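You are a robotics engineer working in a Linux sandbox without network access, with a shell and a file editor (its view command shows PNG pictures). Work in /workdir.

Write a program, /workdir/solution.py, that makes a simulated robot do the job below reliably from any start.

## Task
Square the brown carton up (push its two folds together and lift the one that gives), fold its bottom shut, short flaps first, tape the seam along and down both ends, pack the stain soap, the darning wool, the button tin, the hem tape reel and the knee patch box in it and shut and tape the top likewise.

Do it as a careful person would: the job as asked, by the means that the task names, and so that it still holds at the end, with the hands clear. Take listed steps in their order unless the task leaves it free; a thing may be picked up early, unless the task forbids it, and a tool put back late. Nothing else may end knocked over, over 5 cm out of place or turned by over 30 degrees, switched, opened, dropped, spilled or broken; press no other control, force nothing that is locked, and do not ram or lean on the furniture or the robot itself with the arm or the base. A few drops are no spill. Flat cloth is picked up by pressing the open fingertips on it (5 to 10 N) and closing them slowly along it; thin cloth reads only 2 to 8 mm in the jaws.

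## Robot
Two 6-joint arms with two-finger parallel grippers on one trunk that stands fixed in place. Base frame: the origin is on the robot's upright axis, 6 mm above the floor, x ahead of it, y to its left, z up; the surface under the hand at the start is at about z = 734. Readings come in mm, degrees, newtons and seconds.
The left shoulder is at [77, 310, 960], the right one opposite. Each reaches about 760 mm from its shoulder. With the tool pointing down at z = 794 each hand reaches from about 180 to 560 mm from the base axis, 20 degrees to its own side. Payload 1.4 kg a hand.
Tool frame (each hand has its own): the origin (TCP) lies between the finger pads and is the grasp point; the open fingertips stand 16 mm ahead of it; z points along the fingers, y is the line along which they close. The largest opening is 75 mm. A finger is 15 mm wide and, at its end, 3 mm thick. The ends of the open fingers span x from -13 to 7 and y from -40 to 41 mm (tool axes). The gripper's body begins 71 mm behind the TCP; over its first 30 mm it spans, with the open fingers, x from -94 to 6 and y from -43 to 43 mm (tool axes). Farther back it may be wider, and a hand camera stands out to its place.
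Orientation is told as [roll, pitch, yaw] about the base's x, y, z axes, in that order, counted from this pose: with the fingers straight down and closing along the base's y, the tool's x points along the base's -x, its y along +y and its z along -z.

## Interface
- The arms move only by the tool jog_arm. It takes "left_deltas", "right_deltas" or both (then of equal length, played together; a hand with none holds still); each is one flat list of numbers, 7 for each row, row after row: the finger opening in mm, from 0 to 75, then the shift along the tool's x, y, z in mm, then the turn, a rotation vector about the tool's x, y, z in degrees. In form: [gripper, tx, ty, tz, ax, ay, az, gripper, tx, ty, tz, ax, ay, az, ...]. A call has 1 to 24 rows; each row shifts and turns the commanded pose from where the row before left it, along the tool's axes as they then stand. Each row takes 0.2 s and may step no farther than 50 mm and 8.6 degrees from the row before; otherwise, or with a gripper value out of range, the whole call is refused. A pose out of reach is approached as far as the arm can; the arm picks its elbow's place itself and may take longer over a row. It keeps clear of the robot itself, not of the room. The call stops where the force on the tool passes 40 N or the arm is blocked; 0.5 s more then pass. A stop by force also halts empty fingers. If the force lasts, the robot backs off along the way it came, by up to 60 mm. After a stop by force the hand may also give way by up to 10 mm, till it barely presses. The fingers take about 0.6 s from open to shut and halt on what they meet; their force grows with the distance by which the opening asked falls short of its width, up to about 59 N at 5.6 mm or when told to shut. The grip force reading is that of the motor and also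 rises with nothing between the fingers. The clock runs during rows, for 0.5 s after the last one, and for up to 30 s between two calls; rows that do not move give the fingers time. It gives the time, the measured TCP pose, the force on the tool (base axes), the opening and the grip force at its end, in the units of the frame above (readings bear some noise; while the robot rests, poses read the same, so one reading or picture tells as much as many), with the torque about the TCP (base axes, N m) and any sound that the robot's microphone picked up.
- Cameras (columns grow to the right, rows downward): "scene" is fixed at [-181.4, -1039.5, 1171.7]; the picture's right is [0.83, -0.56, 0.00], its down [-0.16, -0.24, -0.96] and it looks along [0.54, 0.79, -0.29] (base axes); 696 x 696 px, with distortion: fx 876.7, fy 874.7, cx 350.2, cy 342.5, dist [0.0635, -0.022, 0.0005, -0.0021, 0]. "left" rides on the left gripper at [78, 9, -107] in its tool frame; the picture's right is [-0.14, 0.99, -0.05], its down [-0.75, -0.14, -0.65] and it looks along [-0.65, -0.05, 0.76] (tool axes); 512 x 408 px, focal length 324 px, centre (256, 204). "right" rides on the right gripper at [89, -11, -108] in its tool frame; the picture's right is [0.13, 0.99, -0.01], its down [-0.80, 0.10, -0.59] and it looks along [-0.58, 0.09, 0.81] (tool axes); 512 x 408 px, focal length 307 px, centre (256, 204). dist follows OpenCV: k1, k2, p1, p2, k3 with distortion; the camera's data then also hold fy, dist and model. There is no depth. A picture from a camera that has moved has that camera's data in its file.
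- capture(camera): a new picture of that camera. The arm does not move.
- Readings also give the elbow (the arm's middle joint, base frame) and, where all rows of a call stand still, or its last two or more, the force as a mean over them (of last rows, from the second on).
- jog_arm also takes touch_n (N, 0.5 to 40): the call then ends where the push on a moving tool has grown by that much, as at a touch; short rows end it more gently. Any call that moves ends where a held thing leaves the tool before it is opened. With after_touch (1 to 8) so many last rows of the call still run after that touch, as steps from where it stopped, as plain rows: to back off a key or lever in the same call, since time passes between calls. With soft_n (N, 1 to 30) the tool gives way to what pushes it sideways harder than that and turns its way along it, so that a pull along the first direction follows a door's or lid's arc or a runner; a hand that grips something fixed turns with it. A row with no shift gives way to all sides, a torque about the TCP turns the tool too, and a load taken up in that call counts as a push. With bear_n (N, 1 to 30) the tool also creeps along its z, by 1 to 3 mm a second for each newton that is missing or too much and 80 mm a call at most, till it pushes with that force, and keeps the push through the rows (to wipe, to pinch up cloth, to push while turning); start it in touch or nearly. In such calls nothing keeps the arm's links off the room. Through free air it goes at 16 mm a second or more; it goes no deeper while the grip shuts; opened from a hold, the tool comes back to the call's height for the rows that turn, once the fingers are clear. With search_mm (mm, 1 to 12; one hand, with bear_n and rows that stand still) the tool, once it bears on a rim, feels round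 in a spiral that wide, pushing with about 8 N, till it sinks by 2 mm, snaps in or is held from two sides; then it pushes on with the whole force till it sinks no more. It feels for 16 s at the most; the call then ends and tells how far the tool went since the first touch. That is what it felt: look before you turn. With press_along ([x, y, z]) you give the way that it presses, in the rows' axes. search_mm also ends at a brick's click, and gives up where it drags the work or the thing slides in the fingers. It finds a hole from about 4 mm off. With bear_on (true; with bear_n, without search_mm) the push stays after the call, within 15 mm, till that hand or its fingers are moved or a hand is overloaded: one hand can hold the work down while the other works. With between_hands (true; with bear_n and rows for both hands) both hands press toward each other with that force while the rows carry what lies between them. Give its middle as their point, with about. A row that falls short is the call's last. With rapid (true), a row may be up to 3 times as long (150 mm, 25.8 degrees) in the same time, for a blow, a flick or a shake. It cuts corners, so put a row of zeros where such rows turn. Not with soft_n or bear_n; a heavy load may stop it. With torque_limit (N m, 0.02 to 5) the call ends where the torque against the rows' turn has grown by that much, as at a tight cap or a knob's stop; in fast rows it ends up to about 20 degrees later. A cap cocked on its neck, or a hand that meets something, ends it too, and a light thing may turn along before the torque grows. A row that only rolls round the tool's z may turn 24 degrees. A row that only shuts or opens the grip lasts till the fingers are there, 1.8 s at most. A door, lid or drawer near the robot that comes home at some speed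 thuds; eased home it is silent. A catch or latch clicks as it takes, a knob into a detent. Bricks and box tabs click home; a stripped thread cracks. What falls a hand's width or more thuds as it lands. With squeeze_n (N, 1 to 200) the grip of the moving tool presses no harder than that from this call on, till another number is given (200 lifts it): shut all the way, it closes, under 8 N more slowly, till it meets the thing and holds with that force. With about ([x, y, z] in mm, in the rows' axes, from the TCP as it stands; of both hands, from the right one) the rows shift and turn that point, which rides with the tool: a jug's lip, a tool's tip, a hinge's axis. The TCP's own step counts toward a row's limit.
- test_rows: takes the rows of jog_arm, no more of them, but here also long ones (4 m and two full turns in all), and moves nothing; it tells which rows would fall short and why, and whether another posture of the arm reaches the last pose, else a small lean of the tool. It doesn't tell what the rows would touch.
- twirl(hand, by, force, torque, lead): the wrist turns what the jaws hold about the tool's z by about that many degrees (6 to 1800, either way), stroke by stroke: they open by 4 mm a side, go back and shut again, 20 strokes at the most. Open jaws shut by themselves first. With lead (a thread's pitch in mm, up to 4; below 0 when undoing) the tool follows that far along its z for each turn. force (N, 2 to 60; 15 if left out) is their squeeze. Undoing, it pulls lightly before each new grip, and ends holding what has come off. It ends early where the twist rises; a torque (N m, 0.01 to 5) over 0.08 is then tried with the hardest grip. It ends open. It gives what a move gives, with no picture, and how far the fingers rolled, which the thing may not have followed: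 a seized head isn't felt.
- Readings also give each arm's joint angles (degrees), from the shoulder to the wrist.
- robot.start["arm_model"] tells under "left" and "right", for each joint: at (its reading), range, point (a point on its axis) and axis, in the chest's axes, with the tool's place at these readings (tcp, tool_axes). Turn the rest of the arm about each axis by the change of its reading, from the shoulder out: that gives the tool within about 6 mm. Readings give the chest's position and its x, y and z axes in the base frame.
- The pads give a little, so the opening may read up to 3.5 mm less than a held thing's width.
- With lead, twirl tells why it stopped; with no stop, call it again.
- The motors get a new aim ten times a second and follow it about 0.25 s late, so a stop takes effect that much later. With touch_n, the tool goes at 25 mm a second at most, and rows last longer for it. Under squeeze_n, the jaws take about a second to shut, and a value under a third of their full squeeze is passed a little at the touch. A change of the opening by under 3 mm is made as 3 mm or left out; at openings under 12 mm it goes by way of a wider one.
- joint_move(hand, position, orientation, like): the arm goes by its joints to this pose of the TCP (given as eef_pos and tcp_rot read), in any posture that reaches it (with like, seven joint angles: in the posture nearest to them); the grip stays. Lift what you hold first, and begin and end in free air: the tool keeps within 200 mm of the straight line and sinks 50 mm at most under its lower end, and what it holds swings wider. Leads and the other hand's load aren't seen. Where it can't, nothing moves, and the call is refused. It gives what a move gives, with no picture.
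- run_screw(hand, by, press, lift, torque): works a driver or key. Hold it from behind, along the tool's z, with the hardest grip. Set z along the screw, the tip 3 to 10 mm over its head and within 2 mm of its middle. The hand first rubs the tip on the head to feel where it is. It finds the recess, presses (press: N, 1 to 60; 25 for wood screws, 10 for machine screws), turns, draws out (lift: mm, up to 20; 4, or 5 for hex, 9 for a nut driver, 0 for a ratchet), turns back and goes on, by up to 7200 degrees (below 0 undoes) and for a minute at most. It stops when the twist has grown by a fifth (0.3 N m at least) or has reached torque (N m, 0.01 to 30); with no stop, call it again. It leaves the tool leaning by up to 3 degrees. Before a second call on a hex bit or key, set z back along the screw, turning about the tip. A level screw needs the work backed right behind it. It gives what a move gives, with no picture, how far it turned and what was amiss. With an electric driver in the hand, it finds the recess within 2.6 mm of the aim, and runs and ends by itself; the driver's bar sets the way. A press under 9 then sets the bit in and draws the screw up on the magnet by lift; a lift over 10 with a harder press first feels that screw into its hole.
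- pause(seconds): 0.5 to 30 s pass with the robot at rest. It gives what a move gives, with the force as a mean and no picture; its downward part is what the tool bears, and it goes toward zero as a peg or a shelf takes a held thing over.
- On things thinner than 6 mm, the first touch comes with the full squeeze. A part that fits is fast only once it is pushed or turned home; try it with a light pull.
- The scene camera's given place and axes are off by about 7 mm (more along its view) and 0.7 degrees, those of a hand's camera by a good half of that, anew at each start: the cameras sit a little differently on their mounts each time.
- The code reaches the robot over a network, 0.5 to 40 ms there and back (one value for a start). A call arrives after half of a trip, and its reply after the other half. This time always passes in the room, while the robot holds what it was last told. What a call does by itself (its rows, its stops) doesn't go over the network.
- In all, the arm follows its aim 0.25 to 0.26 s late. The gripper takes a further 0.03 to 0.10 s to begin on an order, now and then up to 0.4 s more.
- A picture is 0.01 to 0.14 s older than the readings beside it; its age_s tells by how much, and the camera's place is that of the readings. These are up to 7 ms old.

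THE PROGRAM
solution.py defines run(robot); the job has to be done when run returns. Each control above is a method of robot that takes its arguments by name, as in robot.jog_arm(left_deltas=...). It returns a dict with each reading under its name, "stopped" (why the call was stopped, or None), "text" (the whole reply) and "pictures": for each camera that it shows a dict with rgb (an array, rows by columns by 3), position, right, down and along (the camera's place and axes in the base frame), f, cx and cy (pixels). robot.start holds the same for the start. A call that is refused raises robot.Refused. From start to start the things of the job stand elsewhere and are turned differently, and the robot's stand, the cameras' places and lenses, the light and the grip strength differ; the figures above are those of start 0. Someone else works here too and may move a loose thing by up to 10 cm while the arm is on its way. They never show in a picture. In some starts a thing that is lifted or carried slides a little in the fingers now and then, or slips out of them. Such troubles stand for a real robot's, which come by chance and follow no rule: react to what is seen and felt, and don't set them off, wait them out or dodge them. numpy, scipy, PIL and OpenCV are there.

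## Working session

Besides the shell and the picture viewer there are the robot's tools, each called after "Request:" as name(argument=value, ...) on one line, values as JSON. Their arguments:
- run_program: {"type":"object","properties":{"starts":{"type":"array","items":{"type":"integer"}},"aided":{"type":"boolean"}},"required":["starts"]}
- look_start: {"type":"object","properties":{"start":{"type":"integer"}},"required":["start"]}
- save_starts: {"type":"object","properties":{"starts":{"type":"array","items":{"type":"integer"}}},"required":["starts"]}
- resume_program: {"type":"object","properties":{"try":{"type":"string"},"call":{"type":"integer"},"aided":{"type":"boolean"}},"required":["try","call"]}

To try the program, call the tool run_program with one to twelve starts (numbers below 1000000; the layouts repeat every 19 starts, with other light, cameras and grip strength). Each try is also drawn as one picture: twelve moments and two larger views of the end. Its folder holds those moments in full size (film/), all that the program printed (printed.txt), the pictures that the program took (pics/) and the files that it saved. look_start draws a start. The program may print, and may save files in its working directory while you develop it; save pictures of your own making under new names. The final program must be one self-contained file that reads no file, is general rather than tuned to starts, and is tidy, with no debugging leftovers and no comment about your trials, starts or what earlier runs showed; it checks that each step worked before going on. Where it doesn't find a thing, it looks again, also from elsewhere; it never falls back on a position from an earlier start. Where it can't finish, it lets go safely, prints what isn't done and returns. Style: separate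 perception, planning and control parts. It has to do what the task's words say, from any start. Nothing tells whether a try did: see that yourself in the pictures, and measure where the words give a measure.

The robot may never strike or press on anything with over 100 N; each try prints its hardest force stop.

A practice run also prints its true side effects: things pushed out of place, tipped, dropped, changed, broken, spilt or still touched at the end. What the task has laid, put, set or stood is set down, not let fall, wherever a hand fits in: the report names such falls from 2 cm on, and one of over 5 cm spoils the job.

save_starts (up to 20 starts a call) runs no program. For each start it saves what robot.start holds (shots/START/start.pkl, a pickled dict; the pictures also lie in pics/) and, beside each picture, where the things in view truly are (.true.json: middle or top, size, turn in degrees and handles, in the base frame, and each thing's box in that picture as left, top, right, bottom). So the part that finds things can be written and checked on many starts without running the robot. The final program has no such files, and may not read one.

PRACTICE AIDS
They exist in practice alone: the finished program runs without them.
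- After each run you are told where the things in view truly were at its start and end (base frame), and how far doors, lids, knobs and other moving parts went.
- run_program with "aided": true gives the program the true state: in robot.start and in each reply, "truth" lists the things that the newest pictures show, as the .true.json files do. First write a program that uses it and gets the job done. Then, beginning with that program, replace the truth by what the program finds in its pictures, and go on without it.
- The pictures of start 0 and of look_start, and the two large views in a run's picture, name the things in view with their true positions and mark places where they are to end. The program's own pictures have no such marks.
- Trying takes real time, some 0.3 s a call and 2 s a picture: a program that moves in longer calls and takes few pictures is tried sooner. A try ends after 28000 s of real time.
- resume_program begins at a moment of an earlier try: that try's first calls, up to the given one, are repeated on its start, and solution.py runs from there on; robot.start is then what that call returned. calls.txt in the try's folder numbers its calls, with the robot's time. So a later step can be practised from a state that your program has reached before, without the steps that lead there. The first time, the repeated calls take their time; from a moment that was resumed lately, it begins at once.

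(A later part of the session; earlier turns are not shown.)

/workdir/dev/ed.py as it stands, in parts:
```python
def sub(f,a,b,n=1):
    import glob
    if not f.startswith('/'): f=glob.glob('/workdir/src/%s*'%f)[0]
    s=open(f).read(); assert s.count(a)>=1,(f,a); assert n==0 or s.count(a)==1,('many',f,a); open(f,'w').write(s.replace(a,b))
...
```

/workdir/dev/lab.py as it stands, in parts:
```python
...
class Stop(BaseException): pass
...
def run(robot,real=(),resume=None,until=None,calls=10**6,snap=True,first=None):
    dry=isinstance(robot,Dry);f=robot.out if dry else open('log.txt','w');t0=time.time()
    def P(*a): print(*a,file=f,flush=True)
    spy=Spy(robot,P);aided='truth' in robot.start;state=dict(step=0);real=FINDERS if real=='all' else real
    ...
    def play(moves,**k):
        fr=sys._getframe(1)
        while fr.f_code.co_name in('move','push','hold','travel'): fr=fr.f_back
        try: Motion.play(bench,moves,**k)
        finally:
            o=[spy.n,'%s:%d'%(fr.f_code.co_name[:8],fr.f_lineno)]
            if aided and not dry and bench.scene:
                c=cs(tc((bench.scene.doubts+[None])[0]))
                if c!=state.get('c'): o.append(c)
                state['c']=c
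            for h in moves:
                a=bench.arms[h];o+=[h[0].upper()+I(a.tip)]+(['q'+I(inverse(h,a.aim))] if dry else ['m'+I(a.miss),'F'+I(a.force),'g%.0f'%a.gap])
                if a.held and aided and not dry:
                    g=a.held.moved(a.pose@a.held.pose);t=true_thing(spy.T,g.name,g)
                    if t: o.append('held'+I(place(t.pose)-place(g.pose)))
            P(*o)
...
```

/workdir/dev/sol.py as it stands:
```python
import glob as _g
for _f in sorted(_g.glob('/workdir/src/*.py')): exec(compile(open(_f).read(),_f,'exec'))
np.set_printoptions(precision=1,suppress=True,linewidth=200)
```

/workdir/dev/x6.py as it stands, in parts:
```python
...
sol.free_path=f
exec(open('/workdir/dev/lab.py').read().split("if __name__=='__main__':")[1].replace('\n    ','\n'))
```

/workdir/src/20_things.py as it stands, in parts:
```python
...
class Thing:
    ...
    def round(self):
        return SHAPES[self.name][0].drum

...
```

```bash
cd /workdir && cat src/10_arm.py src/50_paths.py && cat dev/ed.py && grep -n "^def \|^class " src/00_head.py | cut -d' ' -f2- | tr '\n' ' '
```

```text
# ============================================================== model: arms

HANDS = ('left', 'right')
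OTHER = {'left': 'right', 'right': 'left'}
SHOULDER = {'left': vec(60, 300, 960), 'right': vec(60, -300, 960)}
LINKS = (((0, 0, 0), 'z'), ((20, 0, 0), 'y'), ((0, 0, 264), 'y'),
         ((245, 0, 60), 'y'), ((74, 0, 0), 'z'), ((0, 0, 0), 'x'))
FLANGE = shift(166.3, 0, -44) @ turn('y', 90)
LOWEST = vec(-140, -88, -66, -88, -88, -118)
HIGHEST = vec(140, 118, 85, 88, 88, 118)
STIFFNESS = np.radians(vec(80, 80, 80, 10, 10, 10))    # N m for each degree of lag
FRICTION = vec(.25, 1.15, 1.0, 1.15, .7, .8)           # lag that overcomes a joint's friction
FLEX = vec(0, .03, .02, .35, .25, .3)                  # unread bending, degrees for each N m
PLAY = vec(.18, .15, .15, .06, .18, 0)                 # unread backlash
TIP = vec(-6, 0, 16)                                   # shut fingertips, in the tool frame
BODY = [Block(shift(-28, 0, 660), vec(200, 447, 200)), Block(shift(-40, 0, 1300), vec(60, 40, 500)),
        Block(shift(60, 300, 920), vec(55, 55, 100)), Block(shift(60, -300, 920), vec(55, 55, 100))]


def chain(hand, q):
    """Poses of the six joints and of the tool."""
    poses = [shift(SHOULDER[hand])]
    for k, (offset, name) in enumerate(LINKS):
        poses.append(poses[-1] @ shift(offset) @ turn(name, q[..., k]))
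    return poses[1:] + [poses[-1] @ FLANGE]


def forward(hand, q):
    return chain(hand, q)[-1]


def inverse(hand, tool):
    """Joint angles with the elbow up; beyond reach the elbow is past its range."""
    wrist = tool @ inv(FLANGE)
    w = place(wrist) - SHOULDER[hand]
    q1 = atan2(w[..., 1], w[..., 0])
    m = turn('z', -q1) @ wrist
    pitch = atan2(-m[..., 2, 0], m[..., 0, 0])
    q5 = 90 - acos(m[..., 1, 0])
    q6 = atan2(-m[..., 1, 2], m[..., 1, 1])
    out = norm(w[..., :2]) - 20 - 74 * cos(pitch)
    up = w[..., 2] + 74 * sin(pitch)
    upper, fore, span = 264, np.hypot(245, 60), np.hypot(out, up)
    q2 = 90 - atan2(up, out) - acos((upper**2 + span**2 - fore**2) / (2 * upper * span))
    q3 = 90 + atan2(60, 245) - acos((upper**2 + fore**2 - span**2) / (2 * upper * fore))
    q3 = q3 - np.maximum(span - upper - fore, 0)
    return vec(q1, q2, q3, pitch - q2 - q3, q5, q6)


def joint_room(q):
    return np.minimum(q - LOWEST, HIGHEST - q).min(-1)


def levers(poses, point):
    """Joint torques (6 x 3, N m) of unit forces at a point."""
    return np.stack([np.cross(axis(pose, name), point - place(pose))
                     for pose, (_, name) in zip(poses, LINKS)], -2) / 1000


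def true_joints(hand, read, lag, zero):
    """Joint angles of the links, given those of the motors and their lag behind the command."""
    poses = chain(hand, read)
    at = [place(pose) for pose in poses]
    weights = (((at[1] + at[2]) / 2, 12.8), ((at[2] + at[3]) / 2, 8.8), (at[4], 4.4),
               (apply(poses[5], (40, 0, 0)), 3.9), (apply(poses[6], (-30, 0, -90)), 6.9))
    torque = -STIFFNESS * lag
    for link, (point, weight) in enumerate(weights, 1):
        torque = torque - weight * levers(poses, point)[..., 2] * (np.arange(6) <= link)
    return read + zero + FLEX * torque + PLAY * np.tanh(torque / vec(.2, .2, .2, .05, .05, .05))


def hand_balls(hand, opening):
    """Balls (x, y, z, radius) that cover a hand and its camera, in the tool frame."""
    finger = [(-3, 1, 11, 4), (-7, 3, -15, 8), (-14, 5, -38, 13), (-10, 5, -60, 14), (-42, 5, -58, 14)]
    balls = [(x, side * (opening / 2 + y), z, r) for side in (1, -1) for x, y, z, r in finger]
    balls += [(x, y, -80, 12) for x in (-84, -58, -31, -4) for y in (-33, 0, 33)]
    balls += [(x, 0, x / 6 - 132, 8) for x in (5, 23, 41, 59)]
    balls += [(-44, 0, -120, 32), (-44, 0, -166, 36), (89, 8 if hand == 'left' else -8, -116, 19)]
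    return np.array(balls, float)


def arm_balls(hand, q, carried):
    """Centres and radii of balls that cover the arm and the balls that its tool carries."""
    poses = chain(hand, q)
    shoulder, elbow, wrist = (place(pose) for pose in poses[1:4])
    links = [apply(poses[4], (0, 0, 46)), *(wrist + s * (elbow - wrist) for s in (0, .25, .5, .75, 1)),
             .6 * elbow + .4 * shoulder]
    centres = np.concatenate([apply(poses[6], carried[:, :3]), np.stack(links, -2)], -2)
    return centres, np.r_[carried[:, 3], 33, 40, 38, 38, 45, 55, 45]
# ============================================================== planning: free paths

@dataclass
class Space:
    """What one arm has to keep clear of."""
    hand: str
    carried: np.ndarray
    floor: float
    blocks: list
    other: tuple = None

    def besides(self, blocks):
        return replace(self, blocks=self.blocks + blocks)

    def clearance(self, q):
        centres, radii = arm_balls(self.hand, q, self.carried)
        gap = np.minimum(centres[..., 2] - self.floor, block_distance(centres, BODY + self.blocks))
        if self.other is not None:
            there, size = self.other
            squares = (centres**2).sum(-1)[..., None] + (there**2).sum(-1)[..., None, :]
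            apart = np.sqrt(np.abs(squares - 2 * centres @ np.swapaxes(there, -1, -2))) - size
            gap = np.minimum(gap, apart.min(-1) - 30)
        wrist_ahead = 264 * sin(q[..., 1]) + 252 * cos(q[..., 1] + q[..., 2] - 14) + 74 * cos(q[..., 1:4].sum(-1))
        return np.minimum((gap - radii).min(-1), wrist_ahead - 40)

    def ease(self, tools, enough=15):
        """The lesser of the joints' room (degrees) and the clearance (mm) at each tool pose."""
        q = inverse(self.hand, tools)
        return np.minimum(np.minimum(joint_room(q) - 3, self.clearance(q)), enough)

    def least(self, *tools, enough=12):
        """For each trial, along the first axis, the least ease of all its poses."""
        return np.min([self.ease(poses, enough).reshape(len(poses), -1).min(1) for poses in tools], 0)


def free_path(space, start, goal, wanted=25):
    """Joint angles at the corners of a clear path, by two growing trees."""
    reach = vec(8, 8, 7, 5, 4, 3)
    ends = space.clearance(np.array([start, goal])) - 2

    def clear(a, b):
        q = np.linspace(a, b, int(norm((b - a) * reach) / 10) + 2)
        need = np.minimum(ends[0] + .12 * norm((q - start) * reach), ends[1] + .12 * norm((q - goal) * reach))
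        return (space.clearance(q) >= np.minimum(need, wanted)).all()

    def straighten(path):
        kept, k = [path[0]], 0
        while k < len(path) - 1:
            k = next((j for j in range(len(path) - 1, k + 1, -1) if clear(path[k], path[j])), k + 1)
            kept.append(path[k])
        return kept

    if clear(start, goal):
        return [start, goal]
    rng = np.random.default_rng(0)
    trees = ([[start]], [[goal]])
    for k in range(600):
        target = start + rng.random() * (goal - start) + rng.normal(size=6) * min(8 + k / 4, 45)
        target = np.clip(target, LOWEST + 6, HIGHEST - 6)
        branch = min(trees[k % 2], key=lambda b: norm((b[-1] - target) * reach))
        step = target - branch[-1]
        new = branch[-1] + step * min(1, rng.uniform(40, 200) / norm(step * reach))
        if not clear(branch[-1], new):
            continue
        trees[k % 2].append(branch + [new])
        facing = min(trees[1 - k % 2], key=lambda b: norm((b[-1] - new) * reach))
        if clear(new, facing[-1]):
            path = straighten(branch + [new] + facing[::-1])
            path = [q for a, b in zip(path, path[1:]) for q in np.linspace(a, b, 4, endpoint=False)] + path[-1:]
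            return straighten(path[::-1])[::1 if k % 2 else -1]
    if wanted > 10:
        return free_path(space, start, goal, wanted / 2)
    raise Trouble(f'the {space.hand} arm has no clear way')
def sub(f,a,b,n=1):
    import glob
    if not f.startswith('/'): f=glob.glob('/workdir/src/%s*'%f)[0]
    s=open(f).read(); assert s.count(a)>=1,(f,a); assert n==0 or s.count(a)==1,('many',f,a); open(f,'w').write(s.replace(a,b))
def cut(f,a,b,new):
    """replace from marker a up to (not including) marker b"""
    import glob
    if not f.startswith('/'): f=glob.glob('/workdir/src/%s*'%f)[0]
    s=open(f).read(); i=s.index(a); j=len(s) if b is None else s.index(b,i+1); open(f,'w').write(s[:i]+new+s[j:])
vec(*parts): norm(v): unit(v): cos(angle): sin(angle): atan2(y, x): acos(x): wrap(angle, period=360): shift(*v): turn(axis, angle): spin(rotvec): rotvec_of(pose): frame(origin, z, x): place(pose): axis(pose, name): heading(pose): apply(pose, points): between(a, b, s): level(pose, height=None): over(value, limit): at_most(v, size): corners_of(blocks): block_distance(points, blocks): best_of(score, spread, start=0, rounds=8, count=120): Trouble(Exception): 
```

```bash
cd /workdir && dev/seg 060 20 60 92 150; dev/seg 060 21 60 125 150 | grep -v "go:43\|back_off"; dev/seg 060 19 60 90 150
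```

```text
61 go:43 R[498 -97 907] m[3 2 0] F[0 0 1] g75
cal {'left': array([-0.5,  0.2, -0.2, -2.9, -0.3,  0.5, -4. , -1.6,  5.4,  0. ,  0.1,  0.1]), 'right': array([-1.2,  0.1, -0.3, -1.2,  1.1, -0.2, -0.4
62 == find_thing [398 -594 760] y-2 (2.1s) 
      true [401 -589 766] y-2
62 == find_thing [473 27 751] y-6 (2.3s) 
      true [466 32 757] y-6
62 == find_thing [569 49 756] y-83 (2.4s) 
      true [561 55 763] y-82
62 == find_thing [343 45 751] y-4 (0.5s) 
      true [335 49 757] y-4
62 == find_thing [462 130 751] y-4 (0.4s) 
      true [454 135 757] y-4
62 == find_thing [381 128 748] y-40 (1.7s) 
      true [373 132 754] y-39
62 == find_scene 732.7 C[419 -244 739] y-118 t89 sq2 u[0 0 0 0] ['[465 77 733] y-4', '[398 -594 760] y-2', '[473 27 751] y-6', '[569 49 756] y-83', '[
      true 737.0 C[415 -240 744] y-117 t90 sq2 u[0 0 0 0] ['[401 -589 766] y-2', '[457 82 740] y-4', '[466 32 757] y-6', '[561 55 763] y98', '[335 49 
MARK 62 step sim 112 real 128
MARK 62 open_the_carton sim 112 real 128
63 go:43 C[415 -240 744] y-117 t90 sq2 u[0 0 0 0] R[252 -348 784] m[1 1 2] F[0 -1 2] g70
65 go:43 L[314 -126 761] m[-1 -2 0] F[1 -2 -2] g0
67 == still_there True (0.2s) 
      true False
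68 lift_the:14 L[320 -118 733] m[3 -7 1] F[3 -6 -8] g0 R[236 -374 738] m[3 1 -3] F[0 1 -4] g70
69 lift_the:17 L[324 -125 738] m[1 -1 3] F[-1 1 2] g0
70 lift_the:20 L[326 -126 738] m[2 -2 5] F[-1 2 3] g0
71 lift_the:20 L[330 -129 740] m[2 -1 4] F[-2 3 4] g0
72 lift_the:20 L[334 -131 743] m[1 -1 2] F[-1 1 1] g0
73 lift_the:20 L[339 -134 747] m[0 1 -4] F[0 1 1] g0
74 lift_the:20 L[343 -137 744] m[-1 2 -4] F[0 1 1] g0
75 lift_the:20 L[348 -140 745] m[-1 3 -7] F[0 0 -1] g0
76 lift_the:21 L[348 -140 744] m[-1 3 -6] F[0 0 -4] g0
77 lift_the:22 L[349 -139 744] m[-2 2 -6] F[1 -3 -17] g0
78 lift_the:24 C[415 -240 744] y-117 t90 sq2 u[0 0 1 0] R[244 -358 738] m[3 2 3] F[0 2 -2] g70
79 lift_the:25 L[348 -139 743] m[-2 2 -6] F[0 -6 -17] g0 R[245 -357 738] m[3 4 3] F[2 8 -5] g71
80 lift_the:31 C[416 -240 744] y-117 t90 sq2 u[3 -3 1 -1] L[348 -139 743] m[-2 2 -5] F[0 -6 -17] g0 R[246 -357 742] m[2 4 7] F[2 7 1] g71
81 lift_the:31 C[419 -240 747] y-116 t88 sq2 u[7 -7 5 -4] L[350 -141 745] m[-4 3 -7] F[0 -7 -18] g0 R[253 -360 751] m[-3 8 10] F[1 7 5] g71
82 lift_the:31 C[426 -239 753] y-114 t88 sq2 u[8 -8 6 -6] L[355 -142 748] m[-8 5 -11] F[1 -8 -20] g0 R[264 -364 764] m[-13 14 13] F[1 7 5] g71
83 lift_the:31 C[431 -238 761] y-113 t88 sq2 u[8 -8 8 -8] L[358 -143 753] m[-11 6 -16] F[2 -11 -22] g0 R[273 -366 779] m[-19 21 15] F[0 9 3] g71
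85 lift_the:36 C[422 -240 744] y-115 t90 sq2 u[0 -1 0 0] R[246 -358 751] m[3 6 4] F[1 0 3] g70
86 lift_the:37 L[352 -143 744] m[-6 6 -6] F[1 -2 -5] g0
87 lift_the:38 C[423 -240 744] y-115 t90 sq2 u[0 -1 0 0] R[241 -374 761] m[-2 2 1] F[0 1 -1] g70
88 lift_the:39 C[422 -240 744] y-115 t90 sq2 u[0 -1 0 0] L[315 -118 759] m[0 -2 5] F[-1 1 1] g0
90 go:43 L[308 -9 996] m[0 1 3] F[0 0 1] g75
cal {'left': array([ 0.2,  0.4, -0.5,  1.3,  0.2, -1.1, -0.3, -0.7,  1.9, -0.4, -0. , -0. ]), 'right': array([ 0.2,  0.2,  0.1,  0.7, -0.5, -1.7, -3. 
64 == find_thing [413 -584 755] y-0 (2.0s) 
      true [421 -584 760] y-2
64 == find_thing [455 36 746] y31 (2.0s) 
      true [464 35 751] y31
64 == find_thing [361 96 751] y-22 (1.9s) 
      true [369 96 757] y-22
64 == find_thing [366 12 746] y17 (0.5s) 
      true [374 11 750] y15
64 == find_thing [446 137 746] y16 (0.4s) 
      true [453 136 751] y15
64 == find_thing [557 80 741] y8 (1.7s) 
      true [564 79 748] y9
64 == find_scene 726.4 C[467 -256 733] y-104 t89 sq2 u[0 0 0 0] ['[464 73 728] y15', '[413 -584 755] y-0', '[455 36 746] y31', '[361 96 751] y-22', '[
      true 731.0 C[474 -255 737] y-104 t90 sq2 u[0 0 0 0] ['[421 -584 760] y-2', '[472 73 734] y15', '[464 35 751] y31', '[369 96 757] y-22', '[374 11
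MARK 64 step sim 129 real 140
MARK 64 open_the_carton sim 129 real 140
69 == still_there True (0.2s) 
      true False
70 lift_the:14 L[343 -158 728] m[2 -6 0] F[3 -6 -7] g0 R[321 -425 729] m[2 1 -2] F[0 0 -2] g70
71 lift_the:17 L[347 -163 733] m[0 -1 3] F[-1 1 1] g0
72 lift_the:20 L[350 -165 735] m[1 0 3] F[-2 4 4] g0
73 lift_the:20 L[353 -167 737] m[2 1 2] F[-2 4 3] g0
74 lift_the:20 L[356 -171 742] m[2 4 -4] F[-2 5 4] g0
75 lift_the:20 L[361 -171 741] m[2 3 -5] F[-2 4 4] g0
76 lift_the:20 L[365 -173 740] m[1 4 -7] F[-2 4 3] g0
77 lift_the:20 L[371 -175 740] m[0 5 -9] F[-2 3 2] g0
78 lift_the:21 L[370 -175 739] m[1 5 -6] F[-1 2 -2] g0
79 lift_the:22 L[370 -175 738] m[0 5 -6] F[0 0 -13] g0
80 lift_the:24 R[326 -407 730] m[2 1 1] F[0 2 -2] g70
81 lift_the:25 L[366 -176 737] m[4 6 -5] F[1 -4 -14] g0 R[326 -405 730] m[2 2 1] F[2 7 -4] g70
82 lift_the:31 C[474 -255 737] y-104 t90 sq2 u[2 -2 1 0] L[367 -176 738] m[4 6 -6] F[1 -5 -14] g0 R[326 -405 732] m[2 2 6] F[1 6 1] g71
83 lift_the:31 C[476 -254 740] y-103 t89 sq2 u[6 -6 5 -5] L[368 -176 739] m[2 6 -7] F[1 -5 -15] g0 R[330 -406 742] m[-1 4 9] F[1 6 5] g71
84 lift_the:31 C[479 -253 746] y-102 t88 sq2 u[7 -7 6 -6] L[370 -177 743] m[0 7 -10] F[2 -7 -16] g0 R[336 -407 754] m[-7 7 12] F[0 6 7] g71
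85 lift_the:31 C[483 -252 755] y-101 t88 sq2 u[8 -8 7 -7] L[373 -178 748] m[-2 8 -15] F[3 -9 -19] g0 R[343 -407 771] m[-12 12 13] F[-1 7 6] g71
87 lift_the:36 C[478 -253 737] y-102 t90 sq2 u[0 0 0 0] R[329 -406 750] m[0 4 -1] F[0 0 0] g70
88 lift_the:37 L[369 -175 739] m[1 5 -7] F[3 -5 -7] g0
89 lift_the:38 R[326 -426 754] m[-2 2 0] F[0 0 0] g70
90 lift_the:39 C[478 -252 737] y-102 t90 sq2 u[0 0 0 0] L[335 -157 750] m[1 -4 9] F[-1 1 1] g0
95 == find_carton C[471 -252 733] y-102 t90 sq2 u[0 0 0 0] (0.7s) 
      true C[478 -253 737] y-102 t90 sq2 u[0 0 0 0]
MARK 95 open_the_carton sim 201 real 210
100 == still_there True (0.1s) 
      true False
101 lift_the:14 C[478 -252 737] y-102 t90 sq2 u[0 0 0 0] L[345 -157 727] m[2 -6 0] F[3 -6 -7] g0 R[331 -424 729] m[1 0 -3] F[0 0 -3] g70
102 lift_the:17 L[349 -161 731] m[1 -2 3] F[0 1 1] g0
103 lift_the:20 L[351 -165 735] m[2 1 1] F[-1 3 3] g0
104 lift_the:20 L[356 -167 738] m[1 2 -2] F[-1 3 2] g0
105 lift_the:20 L[360 -171 740] m[1 5 -6] F[-1 3 2] g0
106 lift_the:20 C[478 -253 737] y-103 t90 sq2 u[0 0 0 0] L[362 -170 736] m[3 3 -4] F[-1 2 1] g0
107 lift_the:20 C[481 -253 737] y-104 t90 sq2 u[0 0 0 0] L[365 -171 734] m[4 3 -4] F[-1 2 2] g0
108 lift_the:20 C[484 -254 737] y-105 t90 sq2 u[0 0 0 0] L[369 -172 734] m[4 3 -3] F[-1 3 3] g0
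109 lift_the:21 L[368 -169 731] m[5 1 0] F[0 1 -3] g0
110 lift_the:22 L[367 -172 730] m[6 3 1] F[-1 3 -10] g0
111 lift_the:24 R[334 -404 730] m[1 -2 0] F[0 0 0] g70
112 lift_the:25 L[367 -173 731] m[6 4 0] F[0 -2 -11] g0 R[334 -401 730] m[2 -3 0] F[1 5 -1] g70
113 lift_the:31 C[484 -253 740] y-105 t90 sq4 u[1 0 0 0] L[366 -173 730] m[7 5 0] F[-1 -1 -11] g0 R[335 -401 735] m[1 -2 3] F[1 5 1] g70
114 lift_the:31 C[484 -252 749] y-105 t90 sq11 u[1 0 0 0] L[366 -173 730] m[7 5 0] F[-1 -1 -11] g0 R[335 -398 749] m[2 -4 1] F[1 6 1] g70
115 lift_the:31 C[485 -250 759] y-105 t90 sq19 u[1 0 0 0] L[366 -173 730] m[7 5 0] F[-1 -1 -11] g0 R[335 -391 769] m[2 -8 -3] F[1 5 1] g70
116 lift_the:31 C[486 -245 770] y-105 t90 sq28 u[2 0 0 0] L[366 -173 730] m[7 5 0] F[-1 -1 -11] g0 R[337 -378 788] m[1 -16 -5] F[0 3 0] g70
117 lift_the:31 C[487 -240 778] y-105 t90 sq35 u[2 0 0 0] L[366 -173 730] m[7 5 0] F[-1 -1 -11] g0 R[339 -369 804] m[1 -16 -2] F[0 3 0] g70
118 lift_the:31 C[489 -234 786] y-105 t90 sq43 u[3 0 0 -1] L[367 -173 730] m[6 4 0] F[-1 -2 -11] g0 R[344 -356 821] m[0 -16 0] F[0 2 1] g70
119 lift_the:31 C[492 -226 794] y-105 t89 sq52 u[4 0 0 -2] L[367 -173 731] m[6 4 0] F[0 -1 -11] g0 R[348 -342 838] m[-1 -15 0] F[0 1 2] g70
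121 lift_the:36 C[485 -249 760] y-105 t90 sq20 u[1 -1 0 0] R[337 -396 771] m[0 -1 -1] F[0 0 0] g70
122 lift_the:37 L[369 -172 731] m[4 3 0] F[1 0 -2] g0
123 lift_the:38 R[336 -419 776] m[-3 0 0] F[-1 0 0] g70
124 lift_the:39 L[337 -158 748] m[1 -3 9] F[-2 3 2] g0
60 go:43 R[450 -29 1011] m[0 2 4] F[-1 0 1] g75
62 go:43 R[396 -336 984] m[-1 0 2] F[0 0 0] g75
cal {'left': array([ 1.5,  0.6, -0.2,  2.3, -1.5,  2.2, -2.8,  0.7,  3.4,  0.5, -0.2, -0. ]), 'right': array([ 0.5,  0.8, -0.9,  0.2,  2.2,  1.5, -5.2
63 == find_thing [485 -535 763] y-6 (2.2s) 
      true [485 -549 766] y-8
63 == find_thing [540 119 753] y96 (2.2s) 
      true [551 109 757] y-84
63 == find_thing [451 77 758] y21 (2.1s) 
      true [459 69 763] y20
63 == find_thing [348 60 754] y5 (0.6s) 
      true [356 53 757] y6
63 == find_thing [447 179 753] y7 (0.4s) 
      true [458 171 757] y6
63 == find_thing [348 144 750] y59 (1.6s) 
      true [358 139 754] y58
63 == find_scene 733.8 C[515 -199 740] y-71 t89 sq2 u[0 0 0 0] ['[452 118 736] y6', '[485 -535 763] y-6', '[540 119 753] y96', '[451 77 758] y21', '[3
      true 737.0 C[519 -210 744] y-72 t90 sq2 u[0 0 0 0] ['[485 -549 766] y-8', '[461 110 740] y5', '[551 109 757] y-84', '[459 69 763] y-160', '[356 
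MARK 63 step sim 122 real 137
MARK 63 open_the_carton sim 122 real 137
65 go:43 C[519 -210 744] y-72 t90 sq2 u[0 0 0 0] R[477 -393 785] m[-1 1 0] F[0 0 0] g70
67 go:43 L[355 -193 766] m[0 -1 -1] F[-1 1 1] g0
69 == still_there True (0.1s) 
      true False
70 lift_the:14 L[359 -178 732] m[4 -8 6] F[1 -1 -2] g0 R[484 -419 735] m[-1 0 -2] F[0 0 -3] g70
71 lift_the:17 L[362 -181 735] m[2 -5 4] F[1 -2 -1] g0
72 lift_the:20 L[366 -181 737] m[2 -3 4] F[2 -2 -2] g0
73 lift_the:20 L[369 -181 738] m[3 -2 6] F[2 -2 -2] g0
74 lift_the:20 L[373 -178 738] m[3 -3 7] F[1 -1 -1] g0
75 lift_the:20 L[377 -178 740] m[3 -2 7] F[1 -1 -1] g0
76 lift_the:20 C[520 -210 744] y-73 t90 sq2 u[0 0 0 0] L[379 -178 738] m[5 -2 8] F[1 -1 -1] g0
77 lift_the:20 C[522 -209 744] y-74 t90 sq2 u[0 0 0 0] L[383 -177 740] m[5 -1 8] F[1 -1 -1] g0
78 lift_the:21 L[382 -179 734] m[5 1 1] F[1 -1 -5] g0
79 lift_the:22 L[380 -181 733] m[8 3 2] F[2 -1 -14] g0
80 lift_the:24 R[482 -411 735] m[-4 10 -3] F[0 3 -4] g70
81 lift_the:25 L[380 -181 734] m[8 4 2] F[2 -3 -13] g0 R[481 -398 735] m[-5 0 -3] F[-2 6 -3] g70
82 lift_the:31 L[380 -182 734] m[7 4 1] F[2 -3 -13] g0 R[481 -397 736] m[-5 0 4] F[-3 5 0] g70
83 lift_the:31 C[522 -209 751] y-74 t90 sq7 u[1 0 0 0] L[380 -181 733] m[7 4 2] F[2 -3 -13] g0 R[480 -396 748] m[-3 0 5] F[-3 6 1] g70
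84 lift_the:31 C[521 -206 764] y-74 t90 sq18 u[2 0 0 0] L[380 -181 733] m[7 4 2] F[2 -3 -13] g0 R[476 -389 771] m[0 -5 -4] F[-2 5 2] g70
85 lift_the:31 C[520 -202 775] y-74 t90 sq27 u[2 -1 0 0] L[380 -181 733] m[7 4 2] F[2 -3 -13] g0 R[469 -375 786] m[6 -13 -1] F[-2 4 1] g70
86 lift_the:31 C[518 -196 784] y-74 t90 sq35 u[3 -1 0 0] L[380 -182 734] m[7 4 2] F[2 -3 -13] g0 R[465 -365 805] m[7 -16 -2] F[-1 3 0] g70
87 lift_the:31 C[516 -189 793] y-74 t90 sq44 u[4 -1 0 0] L[382 -181 734] m[5 4 2] F[1 -3 -12] g0 R[461 -350 824] m[7 -18 -1] F[-1 2 1] g70
88 lift_the:31 C[513 -181 801] y-74 t90 sq53 u[5 -1 0 0] L[382 -182 734] m[5 4 1] F[1 -2 -13] g0 R[453 -335 840] m[11 -19 1] F[-1 1 1] g70
90 lift_the:36 C[521 -205 768] y-74 t90 sq21 u[1 -1 0 0] R[476 -391 778] m[-1 -2 -2] F[0 -1 1] g70
```

```bash
cd /workdir
dev/py - <<'E'
from ed import *
sub('/workdir/dev/lab.py',"""                a=bench.arms[h];o+=""","""                a=bench.arms[h]
                if not dry: print(spy.n,int(h=='right'),int(fr.f_code.co_name in('go','park')),a.weight,*np.round(np.r_[a.read,a.lag,a.slack,a.push],3),file=lagf,flush=True)
                o+=""")
sub('/workdir/dev/lab.py',"    def P(*a):","    lagf=None if dry else open('lag.txt','w')\n    def P(*a):")
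E
dev/use "until='1step',real='all'"
```

```text
(no output)
```

Request:
run_program(starts=[20,21,22,23,24,25], aided=true)

```text
start 20: the program ran to its end; ended at 113 s after 62 calls; force stops 0; side effects: none; picture: runs/061_start20/film.png
truly, at the start (base frame, mm): stain soap middle [466.0, 32.0, 757.0], turned -96.0 degrees; brown carton inside top [409.0, -153.0, 816.0], turned -117.0 degrees; darning wool middle [561.0, 55.0, 763.0], turned 8.0 degrees; button tin middle [335.0, 49.0, 757.0], turned 97.0 degrees; hem tape reel middle [454.0, 135.0, 757.0], turned -34.0 degrees; knee patch box middle [373.0, 132.0, 754.0], turned -39.0 degrees; brown carton front bottom flap middle [370.0, -133.0, 739.0], turned to 0.0 degrees (shut 90.0, open 0.0); brown carton left bottom flap middle [389.0, -104.0, 746.0], turned to 0.0 degrees (shut 90.0, open 0.0); brown carton back bottom flap middle [302.0, -267.0, 748.0], turned to 0.0 degrees (shut 90.0, open 0.0); brown carton left wall middle [465.0, -142.0, 746.0], turned to 2.0 degrees (shut 90.0, open 0.0); brown carton back wall middle [381.0, -307.0, 748.0], turned to 178.0 degrees (shut 90.0, open 0.0); brown carton right bottom flap middle [290.0, -300.0, 742.0], turned to -0.0 degrees (shut 90.0, open 0.0); brown carton right wall middle [365.0, -339.0, 742.0], turned to 2.0 degrees (shut 90.0, open 0.0); brown carton left top flap middle [541.0, -181.0, 746.0], turned to 0.0 degrees (shut 90.0, open 0.0); brown carton front top flap middle [528.0, -214.0, 739.0], turned to 0.0 degrees (shut 90.0, open 0.0); brown carton back top flap middle [460.0, -348.0, 748.0], turned to 0.0 degrees (shut 90.0, open 0.0)
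truly, at the end (base frame, mm): brown carton middle [449.0, -174.0, 739.0], turned -117.0 degrees; stain soap middle [466.0, 32.0, 757.0], turned -96.0 degrees; brown carton inside top [409.0, -153.0, 816.0], turned -117.0 degrees; darning wool middle [561.0, 55.0, 763.0], turned 8.0 degrees; button tin middle [335.0, 49.0, 757.0], turned 97.0 degrees; hem tape reel middle [454.0, 135.0, 757.0], turned -34.0 degrees; knee patch box middle [373.0, 132.0, 754.0], turned -39.0 degrees; brown carton left wall middle [465.0, -142.0, 746.0], turned to 2.0 degrees (shut 90.0, open 0.0); brown carton left top flap middle [541.0, -181.0, 746.0], turned to 0.0 degrees (shut 90.0, open 0.0); brown carton left bottom flap middle [389.0, -104.0, 746.0], turned to 0.0 degrees (shut 90.0, open 0.0); brown carton front top flap middle [528.0, -214.0, 739.0], turned to 0.0 degrees (shut 90.0, open 0.0); brown carton front bottom flap middle [370.0, -133.0, 739.0], turned to 0.0 degrees (shut 90.0, open 0.0); goods board middle [457.0, 82.0, 740.0], turned -94.0 degrees; brown carton back wall middle [381.0, -307.0, 748.0], turned to 178.0 degrees (shut 90.0, open 0.0); brown carton back top flap middle [460.0, -348.0, 748.0], turned to 0.0 degrees (shut 90.0, open 0.0); brown carton back bottom flap middle [302.0, -267.0, 748.0], turned to 0.0 degrees (shut 90.0, open 0.0)
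truly, parts that move: brown carton front bottom flap turns from 90 (shut) to 0 (open) degrees: 0 at the start, 0 to 0 on the way, 0 at the end; brown carton left bottom flap turns from 90 (shut) to 0 (open) degrees: 0 at the start, 0 to 0 on the way, 0 at the end; brown carton back bottom flap turns from 90 (shut) to 0 (open) degrees: 0 at the start, 0 to 0 on the way, 0 at the end; brown carton left wall turns from 90 (shut) to 0 (open) degrees: 2 at the start, 2 to 2 on the way, 2 at the end; brown carton back wall turns from 90 (shut) to 0 (open) degrees: 178 at the start, 178 to 178 on the way, 178 at the end; brown carton right bottom flap turns from 90 (shut) to 0 (open) degrees: -0 at the start, -0 to -0 on the way, -0 at the end; brown carton right wall turns from 90 (shut) to 0 (open) degrees: 2 at the start, 2 to 2 on the way, 2 at the end; brown carton left top flap turns from 90 (shut) to 0 (open) degrees: 0 at the start, 0 to 0 on the way, 0 at the end

start 21: the program ran to its end; ended at 129 s after 64 calls; force stops 0; side effects: none; picture: runs/061_start21/film.png
truly, at the start (base frame, mm): brown carton middle [492.0, -182.0, 733.0], turned -104.0 degrees; stain soap middle [464.0, 35.0, 751.0], turned -59.0 degrees; brown carton inside top [449.0, -172.0, 809.0], turned -104.0 degrees; darning wool middle [369.0, 96.0, 757.0], turned -112.0 degrees; button tin middle [374.0, 11.0, 750.0], turned 32.0 degrees; hem tape reel middle [453.0, 136.0, 751.0], turned 9.0 degrees; knee patch box middle [564.0, 79.0, 748.0], turned -171.0 degrees; brown carton back bottom flap middle [370.0, -307.0, 742.0], turned to 0.0 degrees (shut 90.0, open 0.0); brown carton front bottom flap middle [406.0, -162.0, 733.0], turned to 0.0 degrees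 (shut 90.0, open 0.0); brown carton left bottom flap middle [418.0, -128.0, 739.0], turned to 0.0 degrees (shut 90.0, open 0.0); brown carton right bottom flap middle [366.0, -342.0, 735.0], turned to -0.0 degrees (shut 90.0, open 0.0); brown carton back wall middle [457.0, -328.0, 742.0], turned to 178.0 degrees (shut 90.0, open 0.0); brown carton left wall middle [500.0, -148.0, 739.0], turned to 2.0 degrees (shut 90.0, open 0.0); brown carton back top flap middle [543.0, -349.0, 742.0], turned to 0.0 degrees (shut 90.0, open 0.0); brown carton front top flap middle [578.0, -203.0, 733.0], turned to 0.0 degrees (shut 90.0, open 0.0); brown carton left top flap middle [583.0, -168.0, 739.0], turned to 0.0 degrees (shut 90.0, open 0.0)
truly, at the end (base frame, mm): brown carton middle [492.0, -182.0, 733.0], turned -104.0 degrees; stain soap middle [464.0, 35.0, 751.0], turned -59.0 degrees; brown carton inside top [449.0, -172.0, 809.0], turned -104.0 degrees; darning wool middle [369.0, 96.0, 757.0], turned -112.0 degrees; button tin middle [374.0, 11.0, 750.0], turned 32.0 degrees; hem tape reel middle [453.0, 136.0, 751.0], turned 9.0 degrees; knee patch box middle [564.0, 79.0, 748.0], turned -171.0 degrees; brown carton right bottom flap middle [366.0, -342.0, 735.0], turned to -0.0 degrees (shut 90.0, open 0.0); brown carton back bottom flap middle [370.0, -307.0, 742.0], turned to 0.0 degrees (shut 90.0, open 0.0); brown carton right wall middle [448.0, -362.0, 735.0], turned to 2.0 degrees (shut 90.0, open 0.0); brown carton back wall middle [457.0, -328.0, 742.0], turned to 178.0 degrees (shut 90.0, open 0.0); red tape gun middle [421.0, -584.0, 760.0], turned -2.0 degrees; brown carton front bottom flap middle [406.0, -162.0, 733.0], turned to 0.0 degrees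 (shut 90.0, open 0.0); brown carton back top flap middle [543.0, -349.0, 742.0], turned to 0.0 degrees (shut 90.0, open 0.0); brown carton left bottom flap middle [418.0, -128.0, 739.0], turned to 0.0 degrees (shut 90.0, open 0.0); brown carton left wall middle [500.0, -148.0, 739.0], turned to 2.0 degrees (shut 90.0, open 0.0)
truly, parts that move: brown carton back bottom flap turns from 90 (shut) to 0 (open) degrees: 0 at the start, 0 to 0 on the way, 0 at the end; brown carton front bottom flap turns from 90 (shut) to 0 (open) degrees: 0 at the start, 0 to 0 on the way, 0 at the end; brown carton left bottom flap turns from 90 (shut) to 0 (open) degrees: 0 at the start, 0 to 0 on the way, 0 at the end; brown carton right bottom flap turns from 90 (shut) to 0 (open) degrees: -0 at the start, -0 to -0 on the way, -0 at the end; brown carton back wall turns from 90 (shut) to 0 (open) degrees: 178 at the start, 178 to 178 on the way, 178 at the end; brown carton left wall turns from 90 (shut) to 0 (open) degrees: 2 at the start, 2 to 2 on the way, 2 at the end; brown carton back top flap turns from 90 (shut) to 0 (open) degrees: 0 at the start, 0 to 0 on the way, 0 at the end; brown carton front top flap turns from 90 (shut) to 0 (open) degrees: 0 at the start, 0 to 0 on the way, 0 at the end

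start 22: the program ran to its end; ended at 116 s after 63 calls; force stops 0; side effects: none; picture: runs/061_start22/film.png
truly, at the start (base frame, mm): brown carton middle [419.0, -223.0, 735.0], turned -99.0 degrees; stain soap middle [578.0, 30.0, 753.0], turned 43.0 degrees; brown carton inside top [375.0, -216.0, 811.0], turned -99.0 degrees; darning wool middle [480.0, -8.0, 759.0], turned 47.0 degrees; button tin middle [387.0, -15.0, 752.0], turned -169.0 degrees; hem tape reel middle [507.0, 75.0, 753.0], turned 131.0 degrees; knee patch box middle [390.0, 68.0, 750.0], turned -131.0 degrees; brown carton front bottom flap middle [332.0, -209.0, 735.0], turned to 0.0 degrees (shut 90.0, open 0.0); brown carton left bottom flap middle [341.0, -175.0, 741.0], turned to 0.0 degrees (shut 90.0, open 0.0); brown carton back bottom flap middle [307.0, -356.0, 744.0], turned to 0.0 degrees (shut 90.0, open 0.0); brown carton left wall middle [425.0, -188.0, 741.0], turned to 2.0 degrees (shut 90.0, open 0.0); brown carton back wall middle [395.0, -371.0, 744.0], turned to 178.0 degrees (shut 90.0, open 0.0); brown carton right bottom flap middle [305.0, -392.0, 737.0], turned to -0.0 degrees (shut 90.0, open 0.0); brown carton left top flap middle [509.0, -202.0, 741.0], turned to 0.0 degrees (shut 90.0, open 0.0); brown carton front top flap middle [507.0, -237.0, 735.0], turned to 0.0 degrees (shut 90.0, open 0.0); brown carton back top flap middle [483.0, -385.0, 744.0], turned to 0.0 degrees (shut 90.0, open 0.0)
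truly, at the end (base frame, mm): brown carton middle [419.0, -223.0, 735.0], turned -99.0 degrees; stain soap middle [578.0, 30.0, 753.0], turned 43.0 degrees; brown carton inside top [375.0, -216.0, 811.0], turned -99.0 degrees; darning wool middle [480.0, -8.0, 759.0], turned 47.0 degrees; button tin middle [387.0, -15.0, 752.0], turned -169.0 degrees; hem tape reel middle [507.0, 75.0, 753.0], turned 131.0 degrees; knee patch box middle [390.0, 68.0, 750.0], turned -131.0 degrees; goods board middle [489.0, 31.0, 736.0], turned -82.0 degrees; brown carton left wall middle [425.0, -188.0, 741.0], turned to 2.0 degrees (shut 90.0, open 0.0); brown carton left bottom flap middle [341.0, -175.0, 741.0], turned to 0.0 degrees (shut 90.0, open 0.0); brown carton left top flap middle [509.0, -202.0, 741.0], turned to 0.0 degrees (shut 90.0, open 0.0); brown carton front bottom flap middle [332.0, -209.0, 735.0], turned to 0.0 degrees (shut 90.0, open 0.0); brown carton front top flap middle [507.0, -237.0, 735.0], turned to 0.0 degrees (shut 90.0, open 0.0); red scrap tray middle [554.0, 151.0, 592.0], turned -71.0 degrees; brown carton back wall middle [395.0, -371.0, 744.0], turned to 178.0 degrees (shut 90.0, open 0.0); brown carton back bottom flap middle [307.0, -356.0, 744.0], turned to 0.0 degrees (shut 90.0, open 0.0)
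truly, parts that move: brown carton front bottom flap turns from 90 (shut) to 0 (open) degrees: 0 at the start, 0 to 0 on the way, 0 at the end; brown carton left bottom flap turns from 90 (shut) to 0 (open) degrees: 0 at the start, 0 to 0 on the way, 0 at the end; brown carton back bottom flap turns from 90 (shut) to 0 (open) degrees: 0 at the start, 0 to 0 on the way, 0 at the end; brown carton left wall turns from 90 (shut) to 0 (open) degrees: 2 at the start, 2 to 2 on the way, 2 at the end; brown carton back wall turns from 90 (shut) to 0 (open) degrees: 178 at the start, 178 to 178 on the way, 178 at the end; brown carton right bottom flap turns from 90 (shut) to 0 (open) degrees: -0 at the start, -0 to -0 on the way, -0 at the end; brown carton left top flap turns from 90 (shut) to 0 (open) degrees: 0 at the start, 0 to 0 on the way, 0 at the end; brown carton front top flap turns from 90 (shut) to 0 (open) degrees: 0 at the start, 0 to 0 on the way, 0 at the end

start 23: the program ran to its end; ended at 130 s after 63 calls; force stops 0; side effects: none; picture: runs/061_start23/film.png
truly, at the start (base frame, mm): brown carton middle [520.0, -47.0, 751.0], turned -99.0 degrees; stain soap middle [547.0, 156.0, 769.0], turned -47.0 degrees; brown carton inside top [476.0, -40.0, 828.0], turned -99.0 degrees; darning wool middle [445.0, 144.0, 775.0], turned 94.0 degrees; button tin middle [357.0, 157.0, 769.0], turned 121.0 degrees; hem tape reel middle [463.0, 224.0, 769.0], turned -5.0 degrees; knee patch box middle [381.0, 236.0, 766.0], turned -175.0 degrees; brown carton back bottom flap middle [409.0, -181.0, 760.0], turned to 0.0 degrees (shut 90.0, open 0.0); brown carton front bottom flap middle [433.0, -33.0, 751.0], turned to 0.0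 degrees (shut 90.0, open 0.0); goods board middle [451.0, 185.0, 752.0], turned -96.0 degrees; brown carton left bottom flap middle [442.0, 1.0, 757.0], turned to 0.0 degrees (shut 90.0, open 0.0); brown carton right bottom flap middle [407.0, -216.0, 753.0], turned to -0.0 degrees (shut 90.0, open 0.0); brown carton back wall middle [496.0, -195.0, 760.0], turned to 178.0 degrees (shut 90.0, open 0.0); brown carton left wall middle [526.0, -12.0, 757.0], turned to 2.0 degrees (shut 90.0, open 0.0); brown carton back top flap middle [584.0, -209.0, 760.0], turned to 0.0 degrees (shut 90.0, open 0.0); brown carton front top flap middle [608.0, -62.0, 751.0], turned to 0.0 degrees (shut 90.0, open 0.0)
truly, at the end (base frame, mm): brown carton middle [520.0, -47.0, 751.0], turned -99.0 degrees; stain soap middle [547.0, 156.0, 769.0], turned -47.0 degrees; brown carton inside top [476.0, -40.0, 828.0], turned -99.0 degrees; darning wool middle [445.0, 144.0, 775.0], turned 94.0 degrees; button tin middle [357.0, 157.0, 769.0], turned 121.0 degrees; hem tape reel middle [463.0, 224.0, 769.0], turned -5.0 degrees; knee patch box middle [381.0, 236.0, 766.0], turned -175.0 degrees; brown carton back wall middle [496.0, -195.0, 760.0], turned to 178.0 degrees (shut 90.0, open 0.0); brown carton back top flap middle [584.0, -209.0, 760.0], turned to 0.0 degrees (shut 90.0, open 0.0); brown carton back bottom flap middle [409.0, -181.0, 760.0], turned to 0.0 degrees (shut 90.0, open 0.0); brown carton front top flap middle [608.0, -62.0, 751.0], turned to 0.0 degrees (shut 90.0, open 0.0); brown carton right bottom flap middle [407.0, -216.0, 753.0], turned to -0.0 degrees (shut 90.0, open 0.0); brown carton left wall middle [526.0, -12.0, 757.0], turned to 2.0 degrees (shut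 90.0, open 0.0); brown carton left top flap middle [610.0, -26.0, 757.0], turned to 0.0 degrees (shut 90.0, open 0.0); brown carton front bottom flap middle [433.0, -33.0, 751.0], turned to 0.0 degrees (shut 90.0, open 0.0); brown carton left bottom flap middle [442.0, 1.0, 757.0], turned to 0.0 degrees (shut 90.0, open 0.0)
truly, parts that move: brown carton back bottom flap turns from 90 (shut) to 0 (open) degrees: 0 at the start, 0 to 0 on the way, 0 at the end; brown carton front bottom flap turns from 90 (shut) to 0 (open) degrees: 0 at the start, 0 to 0 on the way, 0 at the end; brown carton left bottom flap turns from 90 (shut) to 0 (open) degrees: 0 at the start, 0 to 0 on the way, 0 at the end; brown carton right bottom flap turns from 90 (shut) to 0 (open) degrees: -0 at the start, -0 to -0 on the way, -0 at the end; brown carton back wall turns from 90 (shut) to 0 (open) degrees: 178 at the start, 178 to 178 on the way, 178 at the end; brown carton left wall turns from 90 (shut) to 0 (open) degrees: 2 at the start, 2 to 2 on the way, 2 at the end; brown carton back top flap turns from 90 (shut) to 0 (open) degrees: 0 at the start, 0 to 0 on the way, 0 at the end; brown carton front top flap turns from 90 (shut) to 0 (open) degrees: 0 at the start, 0 to 0 on the way, 0 at the end

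start 24: the program ran to its end; ended at 136 s after 66 calls; force stops 0; side effects: none; picture: runs/061_start24/film.png
truly, at the start (base frame, mm): brown carton middle [468.0, -118.0, 744.0], turned -97.0 degrees; stain soap middle [377.0, 186.0, 762.0], turned 97.0 degrees; brown carton inside top [424.0, -112.0, 820.0], turned -97.0 degrees; darning wool middle [451.0, 122.0, 768.0], turned -119.0 degrees; button tin middle [349.0, 96.0, 761.0], turned 165.0 degrees; hem tape reel middle [455.0, 202.0, 762.0], turned -130.0 degrees; knee patch box middle [558.0, 150.0, 759.0], turned 85.0 degrees; brown carton back bottom flap middle [361.0, -255.0, 753.0], turned to 0.0 degrees (shut 90.0, open 0.0); brown carton front bottom flap middle [380.0, -107.0, 744.0], turned to 0.0 degrees (shut 90.0, open 0.0); brown carton left bottom flap middle [389.0, -72.0, 750.0], turned to 0.0 degrees (shut 90.0, open 0.0); brown carton right bottom flap middle [360.0, -291.0, 746.0], turned to -0.0 degrees (shut 90.0, open 0.0); goods board middle [458.0, 139.0, 745.0], turned -90.0 degrees; brown carton back wall middle [449.0, -267.0, 753.0], turned to 178.0 degrees (shut 90.0, open 0.0); brown carton left wall middle [473.0, -83.0, 750.0], turned to 2.0 degrees (shut 90.0, open 0.0); brown carton right wall middle [444.0, -302.0, 746.0], turned to 2.0 degrees (shut 90.0, open 0.0); brown carton back top flap middle [537.0, -278.0, 753.0], turned to 0.0 degrees (shut 90.0, open 0.0)
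truly, at the end (base frame, mm): brown carton middle [468.0, -118.0, 744.0], turned -97.0 degrees; stain soap middle [377.0, 186.0, 762.0], turned 97.0 degrees; brown carton inside top [424.0, -112.0, 820.0], turned -97.0 degrees; darning wool middle [451.0, 122.0, 768.0], turned -119.0 degrees; button tin middle [349.0, 96.0, 761.0], turned 165.0 degrees; hem tape reel middle [455.0, 202.0, 762.0], turned -130.0 degrees; knee patch box middle [558.0, 150.0, 759.0], turned 85.0 degrees; red tape gun middle [485.0, -503.0, 771.0], turned 8.0 degrees; brown carton right top flap middle [528.0, -313.0, 746.0], turned to -0.0 degrees (shut 90.0, open 0.0); brown carton right wall middle [444.0, -302.0, 746.0], turned to 2.0 degrees (shut 90.0, open 0.0); brown carton back top flap middle [537.0, -278.0, 753.0], turned to 0.0 degrees (shut 90.0, open 0.0); brown carton back wall middle [449.0, -267.0, 753.0], turned to 178.0 degrees (shut 90.0, open 0.0); brown carton right bottom flap middle [360.0, -291.0, 746.0], turned to -0.0 degrees (shut 90.0, open 0.0); brown carton back bottom flap middle [361.0, -255.0, 753.0], turned to 0.0 degrees (shut 90.0, open 0.0); goods board middle [458.0, 139.0, 745.0], turned -90.0 degrees
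truly, parts that move: brown carton back bottom flap turns from 90 (shut) to 0 (open) degrees: 0 at the start, 0 to 0 on the way, 0 at the end; brown carton front bottom flap turns from 90 (shut) to 0 (open) degrees: 0 at the start, 0 to 0 on the way, 0 at the end; brown carton left bottom flap turns from 90 (shut) to 0 (open) degrees: 0 at the start, 0 to 0 on the way, 0 at the end; brown carton right bottom flap turns from 90 (shut) to 0 (open) degrees: -0 at the start, -0 to -0 on the way, -0 at the end; brown carton back wall turns from 90 (shut) to 0 (open) degrees: 178 at the start, 178 to 178 on the way, 178 at the end; brown carton left wall turns from 90 (shut) to 0 (open) degrees: 2 at the start, 2 to 2 on the way, 2 at the end; brown carton right wall turns from 90 (shut) to 0 (open) degrees: 2 at the start, 2 to 2 on the way, 2 at the end; brown carton back top flap turns from 90 (shut) to 0 (open) degrees: 0 at the start, 0 to 0 on the way, 0 at the end

start 25: the program ran to its end; ended at 111 s after 62 calls; force stops 0; side effects: none; picture: runs/061_start25/film.png
truly, at the start (base frame, mm): stain soap middle [485.0, 163.0, 757.0], turned 95.0 degrees; brown carton inside top [443.0, -62.0, 816.0], turned -84.0 degrees; darning wool middle [353.0, 201.0, 763.0], turned 70.0 degrees; button tin middle [368.0, 126.0, 757.0], turned 10.0 degrees; hem tape reel middle [458.0, 238.0, 757.0], turned -122.0 degrees; knee patch box middle [535.0, 250.0, 754.0], turned -31.0 degrees; brown carton front bottom flap middle [399.0, -67.0, 739.0], turned to 0.0 degrees (shut 90.0, open 0.0); brown carton left bottom flap middle [400.0, -31.0, 746.0], turned to 0.0 degrees (shut 90.0, open 0.0); brown carton back bottom flap middle [415.0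, -216.0, 748.0], turned to 0.0 degrees (shut 90.0, open 0.0); brown carton right bottom flap middle [422.0, -250.0, 742.0], turned to -0.0 degrees (shut 90.0, open 0.0); brown carton left wall middle [484.0, -22.0, 746.0], turned to 2.0 degrees (shut 90.0, open 0.0); brown carton back wall middle [503.0, -206.0, 748.0], turned to 178.0 degrees (shut 90.0, open 0.0); brown carton right wall middle [507.0, -242.0, 742.0], turned to 2.0 degrees (shut 90.0, open 0.0); brown carton left top flap middle [568.0, -14.0, 746.0], turned to 0.0 degrees (shut 90.0, open 0.0); brown carton front top flap middle [576.0, -48.0, 739.0], turned to 0.0 degrees (shut 90.0, open 0.0); brown carton back top flap middle [591.0, -197.0, 748.0], turned to 0.0 degrees (shut 90.0, open 0.0)
truly, at the end (base frame, mm): stain soap middle [485.0, 163.0, 757.0], turned 95.0 degrees; brown carton inside top [443.0, -62.0, 816.0], turned -84.0 degrees; darning wool middle [353.0, 201.0, 763.0], turned 70.0 degrees; button tin middle [368.0, 126.0, 757.0], turned 10.0 degrees; hem tape reel middle [458.0, 238.0, 757.0], turned -122.0 degrees; knee patch box middle [535.0, 250.0, 754.0], turned -31.0 degrees; red tape gun middle [561.0, -442.0, 766.0], turned 9.0 degrees; goods board middle [458.0, 196.0, 740.0], turned -65.0 degrees; brown carton right wall middle [507.0, -242.0, 742.0], turned to 2.0 degrees (shut 90.0, open 0.0); brown carton right top flap middle [591.0, -233.0, 742.0], turned to -0.0 degrees (shut 90.0, open 0.0); brown carton right bottom flap middle [422.0, -250.0, 742.0], turned to -0.0 degrees (shut 90.0, open 0.0)
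truly, parts that move: brown carton front bottom flap turns from 90 (shut) to 0 (open) degrees: 0 at the start, 0 to 0 on the way, 0 at the end; brown carton left bottom flap turns from 90 (shut) to 0 (open) degrees: 0 at the start, 0 to 0 on the way, 0 at the end; brown carton back bottom flap turns from 90 (shut) to 0 (open) degrees: 0 at the start, 0 to 0 on the way, 0 at the end; brown carton right bottom flap turns from 90 (shut) to 0 (open) degrees: -0 at the start, -0 to -0 on the way, -0 at the end; brown carton left wall turns from 90 (shut) to 0 (open) degrees: 2 at the start, 2 to 2 on the way, 2 at the end; brown carton back wall turns from 90 (shut) to 0 (open) degrees: 178 at the start, 178 to 178 on the way, 178 at the end; brown carton right wall turns from 90 (shut) to 0 (open) degrees: 2 at the start, 2 to 2 on the way, 2 at the end; brown carton left top flap turns from 90 (shut) to 0 (open) degrees: 0 at the start, 0 to 0 on the way, 0 at the end
```

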